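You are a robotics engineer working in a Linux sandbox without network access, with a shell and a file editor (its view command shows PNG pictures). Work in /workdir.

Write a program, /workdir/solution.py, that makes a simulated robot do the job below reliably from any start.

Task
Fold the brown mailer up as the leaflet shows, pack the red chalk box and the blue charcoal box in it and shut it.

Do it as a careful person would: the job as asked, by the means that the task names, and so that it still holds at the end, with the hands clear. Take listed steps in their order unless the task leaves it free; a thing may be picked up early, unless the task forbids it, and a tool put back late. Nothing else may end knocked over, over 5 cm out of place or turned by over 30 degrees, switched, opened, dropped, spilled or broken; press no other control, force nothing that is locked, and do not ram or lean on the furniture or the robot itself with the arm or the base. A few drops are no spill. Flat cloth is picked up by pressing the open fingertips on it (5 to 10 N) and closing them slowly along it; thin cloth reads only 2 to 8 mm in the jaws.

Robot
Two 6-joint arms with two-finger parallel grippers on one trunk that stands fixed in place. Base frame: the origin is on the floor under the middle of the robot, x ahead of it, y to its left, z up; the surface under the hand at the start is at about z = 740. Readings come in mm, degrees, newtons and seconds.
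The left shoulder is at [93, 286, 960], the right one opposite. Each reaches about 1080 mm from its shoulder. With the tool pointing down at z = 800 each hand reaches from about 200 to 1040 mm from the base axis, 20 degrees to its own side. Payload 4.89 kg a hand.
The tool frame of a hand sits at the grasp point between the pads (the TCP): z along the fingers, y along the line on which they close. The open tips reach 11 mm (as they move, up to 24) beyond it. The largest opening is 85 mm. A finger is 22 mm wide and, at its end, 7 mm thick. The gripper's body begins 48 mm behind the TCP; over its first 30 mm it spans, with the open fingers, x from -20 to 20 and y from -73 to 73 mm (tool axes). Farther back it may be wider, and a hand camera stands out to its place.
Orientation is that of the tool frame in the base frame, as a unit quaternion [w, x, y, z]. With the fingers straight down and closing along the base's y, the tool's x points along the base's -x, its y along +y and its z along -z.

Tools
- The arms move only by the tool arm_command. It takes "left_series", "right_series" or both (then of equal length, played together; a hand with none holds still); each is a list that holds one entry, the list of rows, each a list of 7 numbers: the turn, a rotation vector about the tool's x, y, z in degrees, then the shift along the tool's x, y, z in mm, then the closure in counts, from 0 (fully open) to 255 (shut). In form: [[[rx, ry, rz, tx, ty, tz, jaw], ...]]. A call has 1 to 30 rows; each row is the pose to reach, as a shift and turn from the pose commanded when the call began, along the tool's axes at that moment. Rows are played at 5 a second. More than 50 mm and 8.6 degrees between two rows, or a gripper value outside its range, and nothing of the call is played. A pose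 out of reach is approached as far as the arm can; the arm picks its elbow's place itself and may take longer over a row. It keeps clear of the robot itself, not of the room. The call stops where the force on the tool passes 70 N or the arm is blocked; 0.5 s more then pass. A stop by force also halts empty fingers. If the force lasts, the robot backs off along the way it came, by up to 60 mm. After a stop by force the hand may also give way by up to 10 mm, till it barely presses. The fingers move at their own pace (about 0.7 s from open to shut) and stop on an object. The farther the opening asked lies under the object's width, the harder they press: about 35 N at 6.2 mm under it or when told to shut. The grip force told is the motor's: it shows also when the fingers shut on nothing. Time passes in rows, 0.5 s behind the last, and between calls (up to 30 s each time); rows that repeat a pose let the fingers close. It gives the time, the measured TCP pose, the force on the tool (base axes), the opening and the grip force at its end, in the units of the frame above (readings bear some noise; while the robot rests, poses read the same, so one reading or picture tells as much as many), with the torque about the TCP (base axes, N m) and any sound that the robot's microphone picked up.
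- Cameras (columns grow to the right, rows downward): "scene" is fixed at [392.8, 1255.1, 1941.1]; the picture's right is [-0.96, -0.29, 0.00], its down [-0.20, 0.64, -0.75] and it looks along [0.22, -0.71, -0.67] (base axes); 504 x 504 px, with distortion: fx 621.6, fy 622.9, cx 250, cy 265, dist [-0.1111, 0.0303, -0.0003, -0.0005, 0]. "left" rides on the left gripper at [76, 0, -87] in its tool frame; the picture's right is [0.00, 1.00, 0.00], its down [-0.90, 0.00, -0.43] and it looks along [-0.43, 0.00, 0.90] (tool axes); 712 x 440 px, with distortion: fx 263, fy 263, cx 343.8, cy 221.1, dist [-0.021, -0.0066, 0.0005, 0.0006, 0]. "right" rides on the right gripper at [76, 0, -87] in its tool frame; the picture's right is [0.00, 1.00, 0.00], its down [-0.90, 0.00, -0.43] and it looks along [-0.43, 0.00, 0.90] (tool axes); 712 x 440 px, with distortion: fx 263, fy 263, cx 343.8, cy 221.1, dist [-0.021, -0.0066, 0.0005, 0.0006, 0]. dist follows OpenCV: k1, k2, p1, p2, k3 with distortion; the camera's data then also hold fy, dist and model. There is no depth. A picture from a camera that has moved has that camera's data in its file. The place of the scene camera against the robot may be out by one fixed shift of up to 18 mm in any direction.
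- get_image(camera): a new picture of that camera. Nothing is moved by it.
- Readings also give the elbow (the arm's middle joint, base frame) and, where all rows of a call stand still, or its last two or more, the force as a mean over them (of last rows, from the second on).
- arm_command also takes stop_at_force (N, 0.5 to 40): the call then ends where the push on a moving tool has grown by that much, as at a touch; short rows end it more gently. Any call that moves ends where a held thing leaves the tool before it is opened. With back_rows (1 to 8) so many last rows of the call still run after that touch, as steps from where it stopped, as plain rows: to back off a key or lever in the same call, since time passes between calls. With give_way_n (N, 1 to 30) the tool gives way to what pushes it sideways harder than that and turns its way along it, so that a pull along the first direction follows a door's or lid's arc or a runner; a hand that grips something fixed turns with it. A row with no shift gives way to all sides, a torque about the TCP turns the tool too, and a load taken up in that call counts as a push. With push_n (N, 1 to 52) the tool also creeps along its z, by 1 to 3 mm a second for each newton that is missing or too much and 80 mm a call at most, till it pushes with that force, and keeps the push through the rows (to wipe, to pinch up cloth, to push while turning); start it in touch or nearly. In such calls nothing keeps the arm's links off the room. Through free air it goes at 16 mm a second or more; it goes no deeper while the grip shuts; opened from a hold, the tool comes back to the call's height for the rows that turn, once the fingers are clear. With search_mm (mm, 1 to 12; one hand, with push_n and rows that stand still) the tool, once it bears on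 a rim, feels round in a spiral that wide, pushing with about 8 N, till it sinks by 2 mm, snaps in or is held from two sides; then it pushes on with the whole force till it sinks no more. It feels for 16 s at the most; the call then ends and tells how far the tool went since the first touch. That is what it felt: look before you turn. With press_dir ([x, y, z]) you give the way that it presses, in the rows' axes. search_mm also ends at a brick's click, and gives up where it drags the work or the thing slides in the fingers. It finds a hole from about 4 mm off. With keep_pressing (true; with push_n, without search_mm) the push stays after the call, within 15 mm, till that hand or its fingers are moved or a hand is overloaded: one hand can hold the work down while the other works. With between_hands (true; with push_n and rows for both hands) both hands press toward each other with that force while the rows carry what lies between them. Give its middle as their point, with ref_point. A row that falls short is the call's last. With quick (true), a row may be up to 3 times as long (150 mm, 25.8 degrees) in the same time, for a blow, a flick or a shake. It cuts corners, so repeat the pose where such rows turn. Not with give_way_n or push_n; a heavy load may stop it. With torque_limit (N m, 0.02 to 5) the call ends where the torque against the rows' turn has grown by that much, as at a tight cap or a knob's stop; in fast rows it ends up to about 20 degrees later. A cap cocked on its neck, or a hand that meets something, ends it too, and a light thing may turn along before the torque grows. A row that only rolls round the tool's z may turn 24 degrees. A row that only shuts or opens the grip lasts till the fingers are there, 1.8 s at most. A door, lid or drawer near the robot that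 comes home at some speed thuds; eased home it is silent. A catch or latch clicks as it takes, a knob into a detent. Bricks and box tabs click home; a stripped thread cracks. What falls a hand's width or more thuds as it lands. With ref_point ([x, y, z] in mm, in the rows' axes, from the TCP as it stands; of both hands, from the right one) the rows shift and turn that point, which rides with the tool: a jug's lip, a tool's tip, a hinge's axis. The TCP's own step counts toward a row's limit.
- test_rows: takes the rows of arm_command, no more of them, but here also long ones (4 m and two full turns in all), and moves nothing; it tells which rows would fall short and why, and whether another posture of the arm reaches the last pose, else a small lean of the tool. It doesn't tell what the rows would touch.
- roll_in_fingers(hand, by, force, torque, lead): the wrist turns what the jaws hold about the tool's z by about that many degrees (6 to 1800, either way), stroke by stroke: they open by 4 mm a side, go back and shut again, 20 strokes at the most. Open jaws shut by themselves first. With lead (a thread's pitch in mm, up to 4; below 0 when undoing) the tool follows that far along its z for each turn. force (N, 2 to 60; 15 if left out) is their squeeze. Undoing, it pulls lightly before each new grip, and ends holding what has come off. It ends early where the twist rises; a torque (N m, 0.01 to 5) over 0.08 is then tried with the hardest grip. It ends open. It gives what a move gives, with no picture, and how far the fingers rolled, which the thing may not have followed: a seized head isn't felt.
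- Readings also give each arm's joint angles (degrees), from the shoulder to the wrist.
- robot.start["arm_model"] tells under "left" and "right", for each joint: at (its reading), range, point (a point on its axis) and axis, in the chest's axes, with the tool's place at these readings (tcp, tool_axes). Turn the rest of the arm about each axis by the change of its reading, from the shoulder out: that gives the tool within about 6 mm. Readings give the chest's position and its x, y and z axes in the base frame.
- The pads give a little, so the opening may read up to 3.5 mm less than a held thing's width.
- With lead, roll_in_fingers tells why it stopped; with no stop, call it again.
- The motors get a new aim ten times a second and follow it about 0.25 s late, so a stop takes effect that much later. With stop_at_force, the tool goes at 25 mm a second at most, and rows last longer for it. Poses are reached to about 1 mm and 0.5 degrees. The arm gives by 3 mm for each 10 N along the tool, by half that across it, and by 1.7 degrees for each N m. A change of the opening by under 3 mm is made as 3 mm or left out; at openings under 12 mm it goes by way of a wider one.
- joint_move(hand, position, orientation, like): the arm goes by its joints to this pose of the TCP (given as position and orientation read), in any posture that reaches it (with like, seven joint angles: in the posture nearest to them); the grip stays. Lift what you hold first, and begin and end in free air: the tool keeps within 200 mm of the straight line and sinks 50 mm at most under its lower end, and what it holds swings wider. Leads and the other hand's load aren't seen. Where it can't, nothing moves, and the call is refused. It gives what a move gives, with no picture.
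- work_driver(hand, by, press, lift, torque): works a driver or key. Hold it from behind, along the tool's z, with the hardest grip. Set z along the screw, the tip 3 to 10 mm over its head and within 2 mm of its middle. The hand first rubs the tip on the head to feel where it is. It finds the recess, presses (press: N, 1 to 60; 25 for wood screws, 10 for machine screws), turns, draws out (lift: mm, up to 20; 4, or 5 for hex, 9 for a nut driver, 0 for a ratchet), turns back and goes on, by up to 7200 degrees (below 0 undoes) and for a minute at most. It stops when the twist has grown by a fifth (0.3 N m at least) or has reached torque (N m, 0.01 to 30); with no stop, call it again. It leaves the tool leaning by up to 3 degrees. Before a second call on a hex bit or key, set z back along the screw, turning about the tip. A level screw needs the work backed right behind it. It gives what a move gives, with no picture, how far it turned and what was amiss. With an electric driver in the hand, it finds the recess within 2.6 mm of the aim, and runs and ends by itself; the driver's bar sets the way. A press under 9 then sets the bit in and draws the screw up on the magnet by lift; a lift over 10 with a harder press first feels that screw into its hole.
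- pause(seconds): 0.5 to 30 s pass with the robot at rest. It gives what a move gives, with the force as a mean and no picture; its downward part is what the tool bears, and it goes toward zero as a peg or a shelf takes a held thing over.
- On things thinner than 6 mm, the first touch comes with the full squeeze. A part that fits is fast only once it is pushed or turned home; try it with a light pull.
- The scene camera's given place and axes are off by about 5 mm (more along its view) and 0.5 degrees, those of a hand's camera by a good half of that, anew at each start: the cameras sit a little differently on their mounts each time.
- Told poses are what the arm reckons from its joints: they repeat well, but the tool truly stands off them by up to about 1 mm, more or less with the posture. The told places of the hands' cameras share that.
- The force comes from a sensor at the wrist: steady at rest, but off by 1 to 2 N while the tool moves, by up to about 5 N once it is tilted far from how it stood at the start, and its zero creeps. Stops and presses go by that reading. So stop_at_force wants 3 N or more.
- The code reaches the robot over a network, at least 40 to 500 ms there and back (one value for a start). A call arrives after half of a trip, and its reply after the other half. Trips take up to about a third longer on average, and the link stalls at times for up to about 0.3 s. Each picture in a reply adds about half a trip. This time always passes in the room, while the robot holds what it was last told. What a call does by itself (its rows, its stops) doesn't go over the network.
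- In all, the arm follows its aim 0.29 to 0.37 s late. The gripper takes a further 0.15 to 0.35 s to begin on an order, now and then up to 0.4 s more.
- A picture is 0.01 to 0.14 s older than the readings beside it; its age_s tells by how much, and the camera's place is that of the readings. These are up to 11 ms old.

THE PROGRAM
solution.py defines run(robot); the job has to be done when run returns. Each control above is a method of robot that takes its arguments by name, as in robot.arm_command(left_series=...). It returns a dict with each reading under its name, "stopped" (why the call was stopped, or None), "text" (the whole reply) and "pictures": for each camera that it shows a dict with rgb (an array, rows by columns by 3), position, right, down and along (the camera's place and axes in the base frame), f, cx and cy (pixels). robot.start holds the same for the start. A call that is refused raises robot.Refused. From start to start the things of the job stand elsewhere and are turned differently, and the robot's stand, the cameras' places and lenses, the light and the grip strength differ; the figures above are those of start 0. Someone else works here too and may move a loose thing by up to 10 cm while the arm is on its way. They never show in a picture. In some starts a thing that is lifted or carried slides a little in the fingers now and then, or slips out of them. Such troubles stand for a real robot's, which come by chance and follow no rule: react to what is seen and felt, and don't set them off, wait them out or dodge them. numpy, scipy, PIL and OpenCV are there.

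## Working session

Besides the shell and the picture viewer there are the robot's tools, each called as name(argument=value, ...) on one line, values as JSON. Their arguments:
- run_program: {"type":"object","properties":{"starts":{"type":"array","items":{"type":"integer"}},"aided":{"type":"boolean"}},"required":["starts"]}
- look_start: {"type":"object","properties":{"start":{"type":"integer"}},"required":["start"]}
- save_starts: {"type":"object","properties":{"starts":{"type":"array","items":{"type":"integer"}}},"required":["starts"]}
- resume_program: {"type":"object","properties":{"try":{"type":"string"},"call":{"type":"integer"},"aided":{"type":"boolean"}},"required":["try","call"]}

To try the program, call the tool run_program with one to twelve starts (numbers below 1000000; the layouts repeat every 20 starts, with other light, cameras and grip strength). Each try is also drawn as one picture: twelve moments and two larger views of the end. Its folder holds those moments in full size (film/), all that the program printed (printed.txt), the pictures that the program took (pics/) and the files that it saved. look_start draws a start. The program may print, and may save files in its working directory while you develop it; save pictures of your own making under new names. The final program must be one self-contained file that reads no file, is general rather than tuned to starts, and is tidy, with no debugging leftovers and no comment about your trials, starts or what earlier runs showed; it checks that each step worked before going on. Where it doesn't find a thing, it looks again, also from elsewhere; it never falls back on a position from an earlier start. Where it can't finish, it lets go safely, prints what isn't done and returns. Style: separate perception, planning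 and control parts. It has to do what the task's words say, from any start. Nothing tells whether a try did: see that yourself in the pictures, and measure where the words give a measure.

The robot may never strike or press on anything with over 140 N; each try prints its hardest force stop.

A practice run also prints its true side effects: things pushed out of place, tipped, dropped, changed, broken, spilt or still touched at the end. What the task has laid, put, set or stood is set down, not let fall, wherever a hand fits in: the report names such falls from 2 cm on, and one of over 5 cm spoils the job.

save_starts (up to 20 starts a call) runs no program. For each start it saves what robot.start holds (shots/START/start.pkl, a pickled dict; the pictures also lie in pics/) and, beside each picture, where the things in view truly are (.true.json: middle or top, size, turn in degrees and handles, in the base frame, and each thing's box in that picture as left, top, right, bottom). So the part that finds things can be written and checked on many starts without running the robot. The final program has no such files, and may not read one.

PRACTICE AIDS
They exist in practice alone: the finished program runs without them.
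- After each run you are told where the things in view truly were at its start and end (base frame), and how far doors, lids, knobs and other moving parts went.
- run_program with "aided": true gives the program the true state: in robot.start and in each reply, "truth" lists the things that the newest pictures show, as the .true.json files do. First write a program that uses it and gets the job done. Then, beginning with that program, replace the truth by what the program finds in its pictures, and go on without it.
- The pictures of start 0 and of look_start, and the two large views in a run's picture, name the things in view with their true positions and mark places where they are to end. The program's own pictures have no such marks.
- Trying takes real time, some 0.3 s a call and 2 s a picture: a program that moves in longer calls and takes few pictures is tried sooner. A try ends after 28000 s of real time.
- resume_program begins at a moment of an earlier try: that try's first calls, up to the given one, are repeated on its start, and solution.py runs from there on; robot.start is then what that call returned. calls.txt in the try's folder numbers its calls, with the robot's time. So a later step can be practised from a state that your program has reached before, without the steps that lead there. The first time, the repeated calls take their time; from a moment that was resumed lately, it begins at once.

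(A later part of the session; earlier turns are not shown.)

```bash
cd /workdir && cat src/c_plan.py
```

```text
# =============================================================================
# Planning: poses and paths, for the right hand in the mailer's frame unless told
# =============================================================================

def aim(azimuth, elevation, camera):
    """Tool axes for fingers that come from the right (azimuth 0) or the front (90)."""
    level, height = polar(elevation)
    z = -vec(*polar(-azimuth, level), height)
    x = unit(camera - z * (camera @ z))
    return np.column_stack([x, np.cross(z, x), z])


UPRIGHT = aim(0, 90, -Y)                    # closes along x
ACROSS = aim(0, 90, X)                      # closes along y
SLANT = aim(0, 45, -Y)
ROD = aim(50, 25, -Z)
PINCH = turn(X, 27) @ UPRIGHT               # leans away from the lid
THUMB = aim(12, 48, -Y)
HOLD = turn(Y, 18) @ turn(X, 14) @ UPRIGHT @ turn(Z, -33)

DOWN = aim(0, 90, -X)                       # in the base frame

REST = Pose((200, -60, 150), SLANT)
VIEW = Pose((95, -15, 225), ACROSS, FULL_GAP)
WALL_GRIP = Pose((SIDE_WALL_X, -6, 26), PINCH, 7)
FRONT_GRIP = Pose((40, -52, 42), ACROSS, 1)
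ABOVE_WALL = Pose((SIDE_WALL_X, -50, 120), PINCH, 32)
OVERHANG_AT = 17.0          # the middle of the base lies so far behind the table's edge
TRAY_SHIFT = 62.0           # and the finished tray so much farther


def extent(axes, direction):
    """How far the shut tips stand out from their middle along a direction."""
    return (FINGER_HALF_WIDTH * abs(axes[:, 0] @ direction)
            + FINGER_THICKNESS * abs(axes[:, 1] @ direction))


def against(point, normal, axes):
    """Shut tips that bear on the card at a point of its middle plane."""
    return Pose(vec(*point) + vec(*normal) * (CARD / 2 + extent(axes, vec(*normal))), axes)


def over_spot(x, y, axes, height=12):
    return Pose((x, y, extent(axes, Z) + height), axes)


# --- Clearing the table and placing the blank (base frame) ---

def vantage_points(side):
    """Poses from which a hand's camera sees its half of the table past the fingers."""
    return [Pose((x, -side * y, TABLE_HEIGHT + z), aim(180, 80, -X), FULL_GAP)
            for x, y, z in ((650, 190, 390), (700, 360, 300), (760, 150, 330), (560, 260, 300))]


def same_place(one, other, distance, angle, period=360):
    return (np.linalg.norm((one.origin - other.origin)[:2]) < distance
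            and abs(wrap(one.yaw - other.yaw, period)) < angle)


def footprint(points):
    return cv2.convexHull(np.float32(points[:, :2]))


def blank_footprint(blank):
    return footprint(blank.to_base(np.vstack(list(folded_panels({}).values()))))


def box_rim(box, place):
    corners = place.to_base(box_corners(box)[:4])
    return ramp([*corners, corners[0]], 17)


def clearance(points, footprints):
    return min(-cv2.pointPolygonTest(shape, (float(p[0]), float(p[1])), True)
               for shape in footprints for p in points)


def probing_lane(side, blank, boxes):
    """The x to start from and a y on this side where a finger can feel for the table's edge."""
    shapes = [blank_footprint(blank), *(footprint(box_rim(*item)) for item in boxes.items())]
    nearest = float(shapes[0][..., 0].min())
    lanes = [ramp([(nearest - 80, -side * y), (nearest + 90, -side * y)], 12)
             for y in (340, 380, 300, 420, 260)]
    return max(lanes, key=lambda lane: min(clearance(lane, shapes), 50))[0]


def blank_route(blank, goal):
    """Frames on the way to the goal: toward the edge, round, and out over the edge."""
    twist = wrap(goal.yaw - blank.yaw)
    x, y, _ = goal.to_local(blank.origin)
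    depth = np.clip(y, 10, 55)
    keys = [(x, y, 0), (x / 2, depth, twist / 10), (0, depth, twist), (0, 0, twist)]
    route = [blank]
    for start, end in zip(keys, keys[1:]):
        count = int(max(np.abs(np.subtract(end, start)) / (7, 7, 2.5))) + 2
        route += [Frame(goal.to_base((x, y, 0)), blank.yaw + angle)
                  for x, y, angle in ramp([start, end], count)[1:]]
    return route


def working_room(route, work):
    """What the blank sweeps on its route and where the hands come down to the table."""
    middle = [(x * side, y, 0) for x, y in ((245, -30), (245, 190), (140, 290))
              for side in (RIGHT, LEFT)]
    lane = [(x, y, 0) for x, y in rectangle(200, 310, 145, 195)]
    return [*map(blank_footprint, route), footprint(work.to_base(middle)),
            footprint(work.to_base(lane))]


def parking_place(box, side, work, taken):
    places = [Frame(work.to_base((side * x, 85, 0)), work.yaw + 90) for x in range(300, 440, 10)]
    return max(places, key=lambda place: min(clearance(box_rim(box, place), taken), 35))


def box_grasp(box, place, side, depth):
    """Open fingers round a box, so deep below its top, the wrist near the middle of its range."""
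    yaw = side * (45 + wrap(side * place.yaw - 45, 180))
    return Pose(place.to_base((0, 0, box.height - depth)), aim(0, 90, vec(*-polar(yaw), 0)),
                box.width + 28)


def carry_path(start, goal):
    """Low over the table, and turning only once the box is away from its neighbours."""
    lifted = start.shifted(0, 0, 18)
    middle = lifted._replace(tip=(lifted.tip + (*goal.tip[:2], lifted.tip[2])) / 2)
    return [lifted, middle, goal._replace(tip=vec(*goal.tip[:2], lifted.tip[2])), goal]


ARM_AXIS, UPRIGHT_REACH, WRIST_TO_TIP = (60, 420), 895.0, 266.0


class Clamp:
    """One finger of each open hand in opposite nooks of the blank, which leaves it no way to go.
    The hands are tipped a little, so that their other fingers pass over the card."""

    def __init__(self, route, work):
        self.work = work
        middle = route[len(route) // 2].yaw
        self.right_end = 1 if wrap(middle) < 0 else -1
        self.diagonal = 1 if wrap(middle + 90, 180) < 0 else -1
        self.camera = X * self.right_end * self.diagonal

    def pose(self, side, blank, play=0.0, lift=0.0):
        """The tips brush the table, except where they cross its edge; they lean to reach far."""
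        end = side * self.right_end
        back = end * self.diagonal
        pad = vec(end * (NOOK[0] + FINGER_HALF_WIDTH + play + 0.5), back * (NOOK[1] + play), 0)
        from_edge = abs(self.work.to_local(blank.to_base(pad))[1] + OVERHANG_AT)
        height = np.interp(from_edge, (16, 26), (0.9, 0.0)) + lift
        reach = np.linalg.norm(blank.to_base(pad * (1, 0, 0))[:2] - vec(*ARM_AXIS) * (1, -side))
        lean = np.degrees(np.arcsin(np.clip((reach - UPRIGHT_REACH) / WRIST_TO_TIP * 1.2, 0, 0.5)))
        tilt = turn(Y, -end * lean) @ turn(X, -back * 6)
        tip = pad - tilt[:, 1] * back * FULL_GAP / 2
        tip += Z * (height + FINGER_HALF_WIDTH * abs(tilt[2, 0]))
        return blank.pose_to_base(Pose(tip, tilt @ aim(0, 90, self.camera), FULL_GAP))


def first_stage(route):
    """As much of a route as the wrists can follow without taking hold anew."""
    return [frame for frame in route if abs(frame.yaw - route[0].yaw) < 100]


# --- Folding ---

class Stroke(NamedTuple):
    """The way to a panel, the push that bends it, and the way out as it springs back."""
    approach: list
    bend: list
    leave: list
    speed: float = 40.0


class Hold(NamedTuple):
    """The way to a spot where the work is pressed down, the first step off it, and the way out."""
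    approach: list
    force: float
    step_off: tuple
    leave: list


SEESAW = aim(90, 18, -Z)
UNDER_WING = aim(0, 28, Z)
LEANING = aim(0, 78, -Y)
ON_PANEL = turn(X, 12) @ ACROSS
LEVEL = aim(0, 20, -Y)

BEFORE_SEESAW = {
    LEFT: [Pose((60, -120, 200), SEESAW), over_spot(30, -92, SEESAW, 20)],
    RIGHT: [Pose(tip, UNDER_WING) for tip in ((220, 100, 150), (145, 170, 60), (145, 170, 13))]}
SEESAW_DOWN = over_spot(30, -92, SEESAW, -19)
BELOW_WING = Pose((98, 170, 13), UNDER_WING)

HOLD_FROM_FRONT = Hold([over_spot(30, -92, SEESAW, 30), over_spot(10, 5, SEESAW, 30),
                        over_spot(10, 5, SEESAW)], 38, (0, 0, 40), [Pose((45, -60, 120), SEESAW)])
HOLD_FROM_ABOVE = Hold([Pose(tip, LEANING) for tip in ((45, -30, 100), (45, 5, 40), (45, 14, 14))],
                       35, (0, 0, 30), [])
HOLD_BASE = Hold([Pose((45, -25, 110), HOLD), Pose((26, 8, 30), HOLD), over_spot(26, 10, HOLD)],
                 30, (5, -5, 40), [Pose((45, -30, 110), HOLD)])
HOLD_FAR_PANEL = Hold([Pose(tip, ON_PANEL) for tip in ((20, -40, 130), (-114, -30, 110),
                                                       (-114, 8, 16))],
                      25, (0, -8, 40), [Pose((-114, -30, 110), ON_PANEL),
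                                        Pose((20, -40, 130), ON_PANEL)])
HOLD_FAR_WALL = Hold([Pose(tip, THUMB) for tip in ((90, -30, 140), (30, -10, 130), (-30, 26, 95),
                                                   (-84, 26, 80), (-84, 26, 72))],
                     20, (8, 0, 25), [Pose((30, -10, 130), THUMB)])
HOLD_NEAR_WALL = Hold([Pose(tip, LEVEL) for tip in ((125, 0, 100), (84.4, 10, 78), (84.4, 10, 72))],
                      22, (10, 0, 20), [REST])


def back_wall_stroke():
    """A finger under the lid's wing carries lid and back wall up and over."""
    def at(angle):
        y, z = polar(angle, np.interp(angle, (90, 125), (118, 74)))
        x = np.interp(angle, (100, 125), (98, 62))
        return against((x, HALF_DEPTH + y, z + CARD / 2), (0, *polar(angle - 90)), UNDER_WING)

    return Stroke([], [at(a) for a in (*np.linspace(18, 130, 16), *np.linspace(134, 150, 5))],
                  [*map(at, np.linspace(145, 68, 11)), Pose((220, 110, 120), UNDER_WING)])


def front_wall_stroke():
    """From beyond the table's edge the finger takes the wall on its side, then on its tip."""
    def at(angle):
        def ray(a):
            return vec(0, *polar(180 - a))

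        slope, overlap = 45 + max(angle - 100, 0) / 2, 10
        up = ray(slope + 90) * FINGER_HALF_WIDTH
        if angle <= slope:
            tip = ray(angle) * WALL_HEIGHT - ray(slope) * overlap - up
        else:
            tip = ray(angle) * (WALL_HEIGHT - overlap) - up
        tip += vec(50, -HALF_DEPTH, CARD / 2) + ray(angle - 90) * CARD / 2
        return Pose(tip, aim(90, slope, -up))

    start = at(-14)
    return Stroke([start.shifted(100, -10, 120), start.shifted(0, -30, 100),
                   start.shifted(0, -30, 0), start],
                  [at(a) for a in (*np.linspace(-6, 130, 18), *np.linspace(134, 153, 5))],
                  [*map(at, np.linspace(148, 65, 11)), Pose((80, -130, 100), start.axes),
                   Pose((200, -100, 130), start.axes), Pose((200, -100, 110), SLANT)])


def flap_pose(hinge_x, wall_y, height, lever, angle):
    """The finger on a flap with an upright hinge: near edge up to 90 degrees, far edge after."""
    if angle <= 90:
        radius, edge = lever + 5, -FINGER_HALF_WIDTH
    else:
        radius, edge = np.interp(angle, (90, 125), (lever - 17, lever)), FINGER_HALF_WIDTH
    x, y = polar(angle, radius) + polar(angle - 90, CARD / 2)
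    return vec(hinge_x + x + 5, wall_y - y - edge, height)


def ear_stroke(end):
    """For the back ear (end 1) or the front ear (end -1)."""
    def at(angle):
        wall_y = np.interp(angle, (0, 60, 100, 145), (54, 51, 52, 56))
        return Pose(flap_pose(EAR_HINGE, wall_y, 20, 33, angle) * (1, end, 1), SLANT)

    return Stroke([Pose((170, end * 100, 70), SLANT), Pose((125, end * 100, 20), SLANT)],
                  [at(a) for a in np.linspace(0, 148, 15)],
                  [*map(at, np.linspace(148, 90, 4)), Pose((125, end * 25, 30), SLANT),
                   Pose((170, end * 25, 70), SLANT)])


def wing_stroke():
    def at(angle):
        lid_y = np.interp(angle, (0, 30, 100, 145, 165), (54, 50, 53, 57, 58))
        return Pose(flap_pose(WING_HINGE, lid_y, 103, 36, angle), SLANT)

    return Stroke([Pose(tip, SLANT) for tip in ((190, 20, 130), (170, 85, 120), (123, 85, 103))],
                  [at(a) for a in (*np.linspace(0, 45, 5), *np.linspace(50, 168, 12))],
                  [*map(at, np.linspace(168, 90, 5)), Pose((125, 20, 112), SLANT),
                   Pose((180, 0, 140), SLANT)])


def side_stroke(hinge_x, top):
    """The finger gets under the overhanging front edge of a side panel and lifts it."""
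    lever = 42

    def at(angle):
        (x, z), (nx, nz) = polar(angle, lever), polar(angle - 90)
        y = np.interp(angle, (38, 55), (-32, -10))
        return against((hinge_x + x, y, z + CARD / 2), (nx, 0, nz), ROD)

    x = hinge_x + lever
    return Stroke([Pose((200, -75, 90), SLANT), Pose((x + 15, -75, 60), ROD),
                   Pose((x + 10, -70, -24), ROD), Pose((x, -32, -24), ROD)],
                  [at(a) for a in np.linspace(0, top, 13)],
                  [*map(at, np.linspace(top - 10, 45, 5)), Pose((x + 25, -70, 30), ROD),
                   Pose((210, -70, 70), SLANT), REST], speed=12)


def nudge_path():
    """Folding the ears drags the long walls outward; a push on each brings it back."""
    return [Pose(tip, SLANT) for tip in (
        (170, 95, 110), (110, 95, 110), (110, 57.5, 110), (110, 85, 110), (170, 85, 110),
        (170, -90, 90), (70, -90, 48), (70, -64.5, 48), (70, -90, 48), (180, -90, 100))]


def astride_side(inner, outer):
    """Open jaws round a side wall, from the (x, z) of the inner and of the outer tip."""
    (x, z), across = np.add(inner, outer) / 2, np.subtract(outer, inner)
    return Pose((x, WALL_GRIP.tip[1], z), turn(Y, -bearing(across)) @ PINCH,
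                np.linalg.norm(across))


def roll_legs():
    """Legs (poses, speed) in which the outer finger stands the outer wall up and the inner one
    turns the inner wall down. The last one rises, so that the tab doesn't jam on the base."""
    def plough(x, z):
        return astride_side((x - 47, z + 17), (x, z))

    return [([plough(220, 120), plough(215, 62)], 30),
            ([plough(130, 62), plough(108, 52), plough(90, 47)], 10),
            ([astride_side((47, 42), (90, 32)), astride_side((56, 21), (90, 16))], 3),
            ([astride_side((68, 20), (90, 18)), astride_side((77, 25), (90, 25))], 1.5)]


# --- The lid: its angle is 0 upright and 90 shut; points are (y, z) ---

def lid_point(lid, along=LID_DEPTH, lift=0.0):
    return (vec(HALF_DEPTH + CARD / 2, WALL_HEIGHT + CARD / 2) + polar(90 + lid, along)
            + polar(lid, lift))


def tuck_point(lid, tuck, along, lift=0.0):
    return lid_point(lid) + polar(90 + lid + tuck, along) + polar(lid + tuck, lift)


def tuck_grip(lid, tuck):
    return Pose((10, *tuck_point(lid, tuck, 26)), turn(X, lid + tuck) @ ACROSS)


def tuck_stroke():
    """The gripped flap is turned forward while the lid is bent back out of the way."""
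    start, end = tuck_grip(-1, 0).opened(50), tuck_grip(-37, 80).opened(30)
    return Stroke([Pose((180, 0, 240), SLANT), start.shifted(0, 0, 55), start],
                  [tuck_grip(*a) for a in ramp([(0, 0), (-68, 140)], 22)],
                  [tuck_grip(*a) for a in ramp([(-68, 140), (-37, 80)], 8)]
                  + [end] * 5 + [end.shifted(*-70 * end.axes[:, 2]), Pose((150, -30, 240), ACROSS)])


def astride_lid(rear, front):
    across = rear - front
    return Pose((0, *(rear + front) / 2), turn(X, bearing(across)) @ ACROSS,
                np.linalg.norm(across))


def behind_lid(rear, lean):
    return astride_lid(rear, rear - polar(lean, FULL_GAP - 1))


def lid_swing(lid):
    """The rear finger brings the lid forward: first the pad on its top, then the tip on it."""
    def pad_on_top(angle, room=0):
        return behind_lid(lid_point(angle, lift=CARD / 2) + (room, -16), 0)

    def tip_on_lid(angle):
        along = np.interp(angle, (0, 45), (83, 72))
        return behind_lid(lid_point(angle, along, CARD / 2), np.interp(angle, (10, 45), (0, 15)))

    start = pad_on_top(lid, room=16)
    return ([start.shifted(*-70 * start.axes[:, 2]), start],
            [*map(pad_on_top, np.linspace(lid, 0, 6)), *map(tip_on_lid, np.linspace(5, 45, 8))])


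def lid_tucking(tuck):
    """The front finger folds the flap in till it clears the front wall, and gives it up once
    it is inside, while the rear finger takes the lid down."""
    steering = [astride_lid(lid_point(lid, 70, CARD / 2), tuck_point(lid, flap, at, CARD / 2))
                for lid, flap, at in (*ramp([(46, tuck - 29, 40), (47, 72, 36), (49, 92, 34),
                                             (52, 110, 32)], 16),
                                      *ramp([(54, 110, 32), (68, 110, 28)], 8))]
    lowering = [astride_lid(lid_point(lid, along, CARD / 2), vec(y, z))
                for lid, along, y, z in ramp([(68, 70, -42, 68), (74, 72, -50, 68),
                                              (79, 75, -62, 68), (83, 79, -72, 66),
                                              (89, 84, -80, 60)], 20)]
    return steering + lowering


# --- Packing ---

GRIP_DEPTH = 10.0           # a box is held by its top, since the knuckles stay above the walls
CARRY_HEIGHT = 88.0


class Slot(NamedTuple):
    """Where in the tray a box is let go (the fingertips' place), and its final y."""
    tip: tuple
    y: float


def slot_for(box, first):
    """The first box goes in at the middle and is pushed to the back, the other in front of it."""
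    inside = HALF_DEPTH - CARD / 2
    if first:
        return Slot((8, 0, 14), inside - box.width / 2)
    y = -inside + 16.5 + box.width / 2
    return Slot((8, y, CARD + box.height + 1.5), y)


def in_tray(y, z):
    return Pose((8, y, z), ACROSS)


def lies_in_tray(box, place, tray):
    """Whether a box is inside, clear of where the lid's wings and the tuck flap go."""
    x, y, _ = tray.to_local(place.to_base(box_corners(box))).T
    return np.abs(x).max() < 72 and y.min() > -46 and y.max() < 58
```

```bash
cd /workdir && cat src/d_control.py
```

```text
# =============================================================================
# Control: the arms
# =============================================================================

class Unfinished(Exception):
    """The job can't go on."""


class Slipped(Exception):
    """The carried box has left the fingers."""


class Hand:
    """One arm. Poses are given in self.frame, or in the base frame where base is set."""
    SETTING_ROWS = 16

    def __init__(self, arms, side):
        self.arms, self.side, self.name = arms, side, SIDE_NAME[side]
        self.frame = Frame(vec(0, 0, 0), 0.0)
        self.carrying = False
        self.gap = self.width
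        self.sync()

    def reading(self, what):
        return self.arms.reply[f"{self.name}_{what}"]

    @property
    def width(self):
        return self.reading("width")

    @property
    def force(self):
        return np.array(self.reading("ft_force"))

    @property
    def base_pose(self):
        return Pose(self.tcp + self.axes[:, 2] * finger_reach(self.gap), self.axes, self.gap)

    @property
    def pose(self):
        return self.frame.pose_to_local(self.base_pose)

    @property
    def touch_point(self):
        """Where the fingertips truly are, which under load is not where they were sent."""
        return self.reading("position") + self.axes[:, 2] * finger_reach(self.gap)

    def sync(self):
        """Take the commanded pose from the readings, allowing for the give of the arm."""
        w, x, y, z = self.reading("orientation")
        self.axes = Rotation.from_quat((x, y, z, w)).as_matrix()
        self.tcp = np.array(self.reading("position"))
        if np.linalg.norm(self.force) > 3:
            self.tcp -= self.axes @ (self.axes.T @ self.force * (0.15, 0.15, 0.3))

    def rows(self, goals, speed=40.0):
        """Steps (tcp, axes, gap) through these goals, of at most speed mm each."""
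        tcp, axes, steps = self.tcp, self.axes, []
        twist = np.clip(0.6 * speed, 1.5, 8)
        for goal_tcp, goal_axes, gap in goals:
            swing = Rotation.from_matrix(axes.T @ goal_axes).as_rotvec(degrees=True)
            count = int(np.ceil(max(np.linalg.norm(goal_tcp - tcp) / speed,
                                    np.linalg.norm(swing) / twist, 1) - 1e-6))
            steps += [(tcp + (goal_tcp - tcp) * share, axes @ turn(swing, share), gap)
                      for share in np.arange(1, count + 1) / count]
            tcp, axes = goal_tcp, goal_axes
        return steps

    def plan(self, poses, base=False, dwell=0, **pace):
        poses = poses if base else map(self.frame.pose_to_base, poses)
        steps = self.rows([(pose.tcp, pose.axes, pose.gap) for pose in poses], **pace)
        return steps + steps[-1:] * dwell

    def move(self, *poses, **how):
        self.arms.play({self: self.plan(poses, **how)})

    def grip(self, gap, dwell=5):
        self.arms.play({self: [(self.tcp, self.axes, gap)] * dwell})

    def feel(self, pose, force, speed=5.0, base=False):
        """Move until something pushes back; tells whether something did."""
        return self.arms.play({self: self.plan([pose], base, speed=speed)}, stop_at_force=force)

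    def press(self, force, dwell=10):
        """Press down, and keep pressing until this hand is moved."""
        self.arms.play({self: [(self.tcp, self.axes, self.gap)] * dwell}, push_n=force,
                       press_dir=[float(v) for v in -self.axes[2]], keep_pressing=True)

    def back_off(self, *by, speed=40.0):
        """Leave a touch or a press, after which the commanded pose is known again."""
        self.move(self.pose.shifted(*by), speed=speed, dwell=1)
        self.sync()

    @contextmanager
    def holding(self, hold):
        self.move(*hold.approach[:-1], speed=30)
        self.move(hold.approach[-1], speed=20, dwell=1)
        free = self.force
        self.press(hold.force)
        if (self.force - free)[2] < hold.force / 2:
            raise Unfinished(f"the {self.name} hand found nothing to hold down")
        yield
        self.back_off(*hold.step_off)
        self.move(*hold.leave)

    def stroke(self, stroke, free=None):
        """Bend a panel and wait for its crease to set; tells how hard the panel pushed back."""
        if stroke.approach:
            self.move(*stroke.approach, dwell=3)
        free = self.force if free is None else free
        self.move(*stroke.bend, speed=stroke.speed)
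        self.grip(self.gap, dwell=self.SETTING_ROWS)
        spring = np.linalg.norm(self.force - free)
        self.move(*stroke.leave)
        return spring

    def picture(self):
        return self.arms.picture(self.name)


class Arms:
    """Plays the steps of one hand or both, and keeps the newest readings."""
    MOST_ROWS = 30

    def __init__(self, robot):
        self.robot, self.reply = robot, robot.start
        self.clicks = 0
        self.hands = {side: Hand(self, side) for side in (RIGHT, LEFT)}

    def picture(self, camera):
        return Picture(self.robot.get_image(camera=camera)["pictures"][camera])

    def move_both(self, poses, **how):
        """Move each side through the poses that the function gives for it."""
        self.play({hand: hand.plan(poses(side), **how) for side, hand in self.hands.items()})

    def feel_both(self, poses, force, base=False):
        return self.play({hand: hand.plan(poses(side), base, speed=4)
                          for side, hand in self.hands.items()}, stop_at_force=force)

    def play(self, steps, **options):
        """Tells whether the move ended at an expected touch."""
        restarts = 0
        while any(steps.values()):
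            count = min(self.MOST_ROWS, max(map(len, steps.values())))
            batch = {hand: (rows + rows[-1:] * count or [(hand.tcp, hand.axes, hand.gap)] * count)
                     [:count] for hand, rows in steps.items()}
            stop = self.send(batch, options)
            if not stop:
                steps = {hand: rows[count:] for hand, rows in steps.items()}
            elif "left the tool" in stop and restarts < 8:
                # Card that slides between the fingers is also told as a lost thing.
                if any(hand.carrying for hand in steps):
                    raise Slipped
                restarts += 1
                row = re.search(r"row (\d+)", self.reply["text"])
                done = int(row.group(1)) - 1 if row else 0
                steps = {hand: hand.rows(rows[done:]) for hand, rows in steps.items()}
            elif "stop_at_force" in options and "as was asked" in stop:
                return True
            else:
                raise Unfinished(f"an arm was stopped: {stop}")
        return False

    def send(self, batch, options):
        series = {f"{hand.name}_series": [[self.row(hand, *step) for step in rows]]
                  for hand, rows in batch.items()}
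        self.reply = self.robot.arm_command(**series, **options)
        self.clicks += "click" in str(self.reply.get("heard"))
        stop = self.reply["stopped"] and self.reply["text"]
        short = "out of reach" in self.reply["text"]
        for hand, rows in batch.items():
            hand.tcp, hand.axes, hand.gap = rows[-1]
            if stop or short or "push_n" in options:
                hand.sync()
        if short:
            raise Unfinished("a pose is out of reach")
        return stop

    @staticmethod
    def row(hand, tcp, axes, gap):
        swing = Rotation.from_matrix(hand.axes.T @ axes).as_rotvec(degrees=True)
        closure = 255 if gap <= 0 else max(0, (85.2 - gap) * 3)
        return [float(v) for v in (*swing, *hand.axes.T @ (tcp - hand.tcp), closure)]
```

```bash
cd /workdir && cat src/e_job.py
```

```text
# =============================================================================
# The job
# =============================================================================

TRIES = 3
LEAST_SPRING = 0.6          # a bent panel pushes back at least so hard


def attempt(what, action):
    """Repeat an action until it tells that it has worked."""
    if not any(action() for _ in range(TRIES)):
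        raise Unfinished(f"could not {what}")


class Job:
    def __init__(self, robot):
        self.arms = Arms(robot)
        self.hands = self.arms.hands
        self.right, self.left = self.hands[RIGHT], self.hands[LEFT]
        self.table = TABLE_HEIGHT
        self.blank, self.boxes, self.work = None, {}, None
        self.tray_holder = None

    def steps(self):
        return [("find the things", self.survey),
                ("find the table's edge", self.feel_table),
                ("bring the blank to the edge", self.place_blank),
                ("fold the back wall up", self.fold_back_wall),
                ("fold the front wall up", self.fold_front_wall),
                ("fold the ears in", self.fold_ears),
                ("fold the side walls up", self.raise_sides),
                ("roll the inner walls down", self.roll_sides),
                ("fold the lid's wings", self.fold_wings),
                ("fold the tuck flap", self.fold_tuck_flap),
                ("pack the blue charcoal box", lambda: self.pack(BLUE, first=True)),
                ("pack the red chalk box", lambda: self.pack(RED, first=False)),
                ("shut the lid", self.shut_lid)]

    def work_at(self, frame):
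        self.work = frame
        for side, hand in self.hands.items():
            hand.frame = frame.seen_by(side)

    # --- Finding things ---

    def survey(self):
        blank, boxes = None, {}
        for index in range(len(vantage_points(RIGHT))):
            self.arms.move_both(lambda side: [vantage_points(side)[index]], base=True, dwell=2)
            pictures = [hand.picture() for hand in self.hands.values()]
            blank = blank or locate_blank(pictures, self.table)
            for box in (BLUE, RED):
                boxes[box] = boxes.get(box) or locate_box(pictures, box, self.table)
            if blank and all(boxes.values()):
                self.blank, self.boxes = blank, boxes
                return
        raise Unfinished("the flat mailer or a box is nowhere to be seen")

    def search_box(self, hand, box):
        for pose in vantage_points(hand.side):
            hand.move(pose, base=True, dwell=2)
            if place := locate_box([hand.picture()], box, self.table):
                return place
        raise Unfinished(f"the {box.name} is nowhere to be seen")

    def feel_table(self):
        right, left = (self.feel_edge(hand) for hand in (self.right, self.left))
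        self.table = (right[2] + left[2]) / 2
        edge = Frame(right + (left - right) * right[1] / (right[1] - left[1]),
                     bearing(right - left))
        self.work_at(edge.shifted(0, OVERHANG_AT, 0))

    def feel_edge(self, hand):
        """A point of the table's front edge, by a touch on its front and one on its top."""
        x, y = probing_lane(hand.side, self.blank, self.boxes)

        def at(x, z):
            return Pose((x, y, self.table + z), DOWN)

        hand.move(at(x, 160), base=True)
        for x in x - np.arange(TRIES + 1) * 50:
            hand.move(at(x, 40), at(x, 18), base=True, dwell=1)
            if not hand.feel(at(x, -14), 5, base=True):
                break
            hand.back_off(0, 0, 30)
        if not hand.feel(at(x + 260, -14), 4, base=True):
            raise Unfinished("no edge is felt")
        x = hand.base_pose.tip[0] + FINGER_HALF_WIDTH
        hand.move(at(x - 25, -14), at(x - 25, 12), at(x + 15, 12), base=True, dwell=2)
        if not hand.feel(at(x + 15, -14), 4, speed=1.5, base=True):
            raise Unfinished("no table top is felt")
        point = hand.touch_point
        hand.move(at(x + 15, 160), base=True)
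        return vec(x, y, point[2])

    # --- Placing the blank ---

    def place_blank(self):
        for doubt in range(2 * TRIES):
            route = blank_route(self.blank._replace(origin=vec(*self.blank.origin[:2], self.table)),
                                self.work)
            if self.clear_room(route):
                continue
            if self.slide_blank(first_stage(route)) and self.blank_is_at(self.work, 6 + doubt):
                return
            self.survey()
        raise Unfinished("the blank does not stay at the edge")

    def blank_is_at(self, place, tolerance):
        seen = refined_blank([hand.picture() for hand in self.hands.values()], place)
        return bool(seen) and same_place(seen, place, tolerance, 3)

    def clear_room(self, route):
        """Put aside what is in the way; tells whether anything was."""
        room = working_room(route, self.work)
        in_the_way = [box for box, place in self.boxes.items()
                      if clearance(box_rim(box, place), room) < 15]
        for box in in_the_way:
            hand = self.hand_for(box)
            goal = parking_place(box, hand.side, self.work, room)
            try:
                start = self.pick(hand, box)
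                end = box_grasp(box, goal, hand.side, GRIP_DEPTH).opened(hand.gap)
                hand.move(*carry_path(start, end)[:-1], base=True, speed=25, dwell=1)
                self.set_down(hand, box)
            except Slipped:
                self.lose_box(hand)
        if in_the_way:
            self.survey()
        return bool(in_the_way)

    def slide_blank(self, route):
        clamp, start, end = Clamp(route, self.work), route[0], route[-1]

        def at(frames, play=0.0, lift=0.0):
            return lambda side: [clamp.pose(side, frame, play, lift) for frame in frames]

        self.arms.move_both(at([start], 12, 130), base=True, dwell=2)
        if not self.blank_is_at(start, 9):
            return False
        self.arms.move_both(at([start], 12, 20), base=True, dwell=1)
        landed_on_something = self.arms.feel_both(at([start], 12, 1.5), 5, base=True)
        if landed_on_something:
            self.arms.move_both(at([start], 12, 130), base=True)
            return False
        self.arms.move_both(lambda side: at([start], 12)(side) + at([start])(side), base=True,
                            speed=4, dwell=1)
        self.arms.move_both(at(route), base=True, dwell=3)
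        self.arms.move_both(at([end], 6, 1), base=True, speed=3)
        self.arms.move_both(at([end], 6, 130), base=True, dwell=2)
        return True

    # --- Folding the tray ---

    def fold(self, hand, panel, stroke):
        attempt(f"bend the {panel}", lambda: hand.stroke(stroke) > LEAST_SPRING)

    def fold_back_wall(self):
        """Pressing the overhanging front wall down tips the lid up, and a finger gets under it."""
        def bent():
            self.arms.move_both(BEFORE_SEESAW.get, dwell=3)
            free = self.right.force
            self.left.move(SEESAW_DOWN, speed=6, dwell=1)
            self.right.move(BELOW_WING, speed=15)
            self.left.move(HOLD_FROM_FRONT.approach[0], speed=15)
            with self.left.holding(HOLD_FROM_FRONT):
                return self.right.stroke(back_wall_stroke(), free) > LEAST_SPRING

        self.arms.move_both(lambda side: [Pose((200, -50, 200), UPRIGHT)])
        attempt("bend the back wall", bent)

    def fold_front_wall(self):
        with self.left.holding(HOLD_FROM_ABOVE):
            self.fold(self.right, "front wall", front_wall_stroke())

    def fold_ears(self):
        for hand, holder in ((self.right, self.left), (self.left, self.right)):
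            with holder.holding(HOLD_BASE):
                for end in (-1, 1):
                    self.fold(hand, f"{hand.name} ears", ear_stroke(end))
            if holder is self.left:
                holder.move(REST)

    def raise_sides(self):
        """The crease along the top of each is bent first, while its outer wall can be held flat."""
        for hand, holder in ((self.left, self.right), (self.right, self.left)):
            with holder.holding(HOLD_FAR_PANEL):
                self.fold(hand, f"{hand.name} inner wall", side_stroke(TOP_HINGE, 95))
            with holder.holding(HOLD_BASE):
                if hand is self.right:
                    hand.move(*nudge_path(), speed=25)
                self.fold(hand, f"{hand.name} outer wall", side_stroke(SIDE_HINGE, 90))
            if holder is self.right:
                holder.move(REST)

    def roll_sides(self):
        with self.left.holding(HOLD_BASE):
            self.roll(self.right)
        self.latch(self.right, self.left)
        self.left.move(Pose((180, -10, 140), PINCH))
        self.roll(self.left)
        self.let_go_of_wall(self.right)
        self.latch(self.left, self.right)
        self.right.move(REST)
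        self.left.move(WALL_GRIP.shifted(0, TRAY_SHIFT, 0), speed=15, dwell=2)
        self.work_at(self.work.shifted(0, TRAY_SHIFT, 0))
        self.tray_holder = self.left
        self.square_tray()

    def roll(self, hand):
        self.arms.clicks = 0
        for poses, speed in roll_legs():
            hand.move(*poses, speed=speed)
        self.pinch_wall(hand)

    def pinch_wall(self, hand):
        hand.move(WALL_GRIP, dwell=6)
        if abs(hand.width - SIDE_WALL_THICKNESS) > 2.5:
            raise Unfinished(f"the {hand.name} double wall is not between the fingers")

    def latch(self, hand, thumb):
        """A push on the wall's top sends the tab into its slot once the pinch lets the wall sink."""
        def clicked():
            if not self.arms.clicks:
                hand.move(WALL_GRIP.opened(14), dwell=10)
                self.pinch_wall(hand)
            return self.arms.clicks

        with thumb.holding(HOLD_FAR_WALL):
            attempt(f"press the {hand.name} tab into its slot", clicked)

    def let_go_of_wall(self, hand):
        hand.move(WALL_GRIP.opened(ABOVE_WALL.gap), dwell=3)
        hand.move(ABOVE_WALL)

    def hold_tray(self, hand):
        """Pass the tray to this hand; the other lets go only then."""
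        if self.tray_holder is not hand:
            hand.move(REST, ABOVE_WALL)
            hand.move(WALL_GRIP.opened(ABOVE_WALL.gap), speed=25)
            self.pinch_wall(hand)
            if self.tray_holder:
                self.let_go_of_wall(self.tray_holder)
                self.tray_holder.move(REST)
            self.tray_holder = hand

    def square_tray(self):
        """The holder knows the tray's place only across its wall; a pinch of the front wall
        sets it along that wall too."""
        holder, hand = self.tray_holder, self.hands[-self.tray_holder.side]
        around = FRONT_GRIP.opened(30)
        hand.move(around.shifted(40, 0, 90), around.shifted(0, 0, 40), around, speed=30)
        holder.move(WALL_GRIP.opened(15), dwell=3)
        hand.move(FRONT_GRIP, dwell=7)
        found = abs(hand.width - CARD) < 2
        hand.move(around, dwell=3)
        self.pinch_wall(holder)
        hand.move(around.shifted(0, 0, 40), around.shifted(40, 0, 90), speed=30)
        if not found:
            raise Unfinished("the front wall is not where it should be")

    # --- Preparing the lid ---

    def fold_wings(self):
        for side in (RIGHT, LEFT):
            self.hold_tray(self.hands[-side])
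            self.hands[side].move(REST)
            self.fold(self.hands[side], f"{SIDE_NAME[side]} lid wing", wing_stroke())

    def fold_tuck_flap(self):
        stroke, hand = tuck_stroke(), self.left

        def gripped():
            hand.move(*stroke.approach)
            hand.move(stroke.approach[-1].opened(0), dwell=7)
            if abs(hand.width - CARD) < 2:
                return True
            hand.move(*stroke.approach[::-1])

        attempt("grip the tuck flap", gripped)
        hand.stroke(stroke._replace(approach=[]))

    # --- Boxes ---

    def hand_for(self, box):
        return self.left if self.boxes[box].origin[1] > self.work.origin[1] else self.right

    def pick(self, hand, box):
        """Take the box by its top; gives the pose (base frame) in which it was taken."""
        for _ in range(2 * TRIES):
            grasp = box_grasp(box, self.boxes[box], hand.side, GRIP_DEPTH)
            hand.move(grasp.shifted(0, 0, 190), grasp.shifted(0, 0, 110), base=True, dwell=2)
            place = locate_box([hand.picture()], box, self.table)
            if not (place and same_place(place, self.boxes[box], 25, 25, period=180)):
                self.boxes[box] = place or self.search_box(hand, box)
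                continue
            self.boxes[box] = place
            grasp = box_grasp(box, place, hand.side, GRIP_DEPTH)
            hand.move(grasp.shifted(0, 0, 35), base=True, speed=25, dwell=2)
            if not hand.feel(grasp, 6, base=True):
                closed = grasp.opened(box.width - 3.5)
                hand.move(closed, base=True, dwell=7)
                if abs(hand.width - box.width + 1) < 2 and hand.reading("gripper_force") > 5:
                    hand.carrying = True
                    return closed
                hand.move(grasp, base=True, dwell=4)
            hand.move(grasp.shifted(0, 0, 60), base=True)
        raise Unfinished(f"the {box.name} can't be gripped")

    def set_down(self, hand, box):
        pose = hand.base_pose
        hand.feel(pose._replace(tip=vec(*pose.tip[:2], self.table + box.height - GRIP_DEPTH)), 4,
                  speed=3, base=True)
        hand.carrying = False
        hand.grip(box.width + 16)
        hand.move(hand.base_pose.shifted(0, 0, 120), base=True)

    def lose_box(self, hand):
        hand.carrying = False
        hand.move(hand.base_pose.shifted(0, 0, 80), base=True)

    def pack(self, box, first):
        slot = slot_for(box, first)

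        def packed():
            hand = self.hand_for(box)
            self.hold_tray(self.hands[-hand.side])
            try:
                self.insert(hand, box, slot)
            except Slipped:
                self.lose_box(hand)
            else:
                if first:
                    self.push_back(hand, box, slot)
                self.lay_flat(hand, box, slot)
            hand.move(VIEW, dwell=2)
            place = locate_box([hand.picture()], box, self.table + CARD)
            return place and lies_in_tray(box, place, self.work)

        attempt(f"pack the {box.name}", packed)

    def insert(self, hand, box, slot):
        start = self.pick(hand, box)
        inside = Pose(slot.tip, ACROSS, hand.gap)
        above = inside._replace(tip=(*slot.tip[:2], CARRY_HEIGHT))
        beside = hand.frame.pose_to_base(above.shifted(195, -10, 0))
        hand.move(*carry_path(start, beside), base=True, speed=25)
        hand.move(above, speed=20, dwell=2)
        hand.feel(inside, 6)
        hand.carrying = False
        hand.grip(box.width + 4)
        hand.move(above.opened(hand.gap), speed=15)

    def push_back(self, hand, box, slot):
        hand.move(in_tray(-26, CARRY_HEIGHT), in_tray(-26, 30), speed=20, dwell=2)
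        end = slot.y - box.width / 2 - FINGER_THICKNESS
        hand.move(in_tray(-26, 16), in_tray(-18, 14), in_tray(end, 14), speed=4, dwell=2)
        hand.move(in_tray(end - 3, 26), in_tray(0, 44), speed=6)

    def lay_flat(self, hand, box, slot):
        """Feel the box's top; one that has caught on its neighbour's edge is swept off it."""
        top, y = CARD + box.height, min(slot.y + 8, 18)
        for _ in range(TRIES):
            hand.move(in_tray(y, 60), in_tray(y, 44), speed=20, dwell=3)
            hand.feel(in_tray(y, top - 3), 3, speed=3)
            height = hand.frame.to_local(hand.touch_point)[2]
            hand.back_off(0, 0, 25)
            if height < top + 4:
                break
            hand.move(in_tray(24, 45), in_tray(24, top + 2), in_tray(13, top + 2), speed=5)
        hand.move(in_tray(0, CARRY_HEIGHT))

    # --- Shutting ---

    def shut_lid(self):
        holder = self.tray_holder
        hand = self.hands[-holder.side]
        self.square_tray()
        self.let_go_of_wall(holder)
        holder.move(REST)
        with holder.holding(HOLD_NEAR_WALL):
            approach, swing = lid_swing(-34)
            hand.move(*approach)
            hand.move(*swing, speed=12)
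            hand.move(*lid_tucking(79), speed=5, dwell=2)
            hand.press(12, dwell=20)
            hand.back_off(0, 0, 15, speed=3)
            hand.move(hand.pose.shifted(0, 0, 80))
        hand.move(VIEW, dwell=2)
        if not lid_is_shut(hand.picture(), self.work):
            raise Unfinished("the lid does not stay shut")

    def stand_clear(self):
        pass


def run(robot):
    job = Job(robot)
    steps = job.steps()
    for index, (_, step) in enumerate(steps):
        try:
            step()
        except (Unfinished, robot.Refused) as trouble:
            print(f"Stopped: {trouble}. Not done: {', '.join(name for name, _ in steps[index:])}.")
            job.stand_clear()
            return
    print("The mailer is folded, packed and shut.")
```

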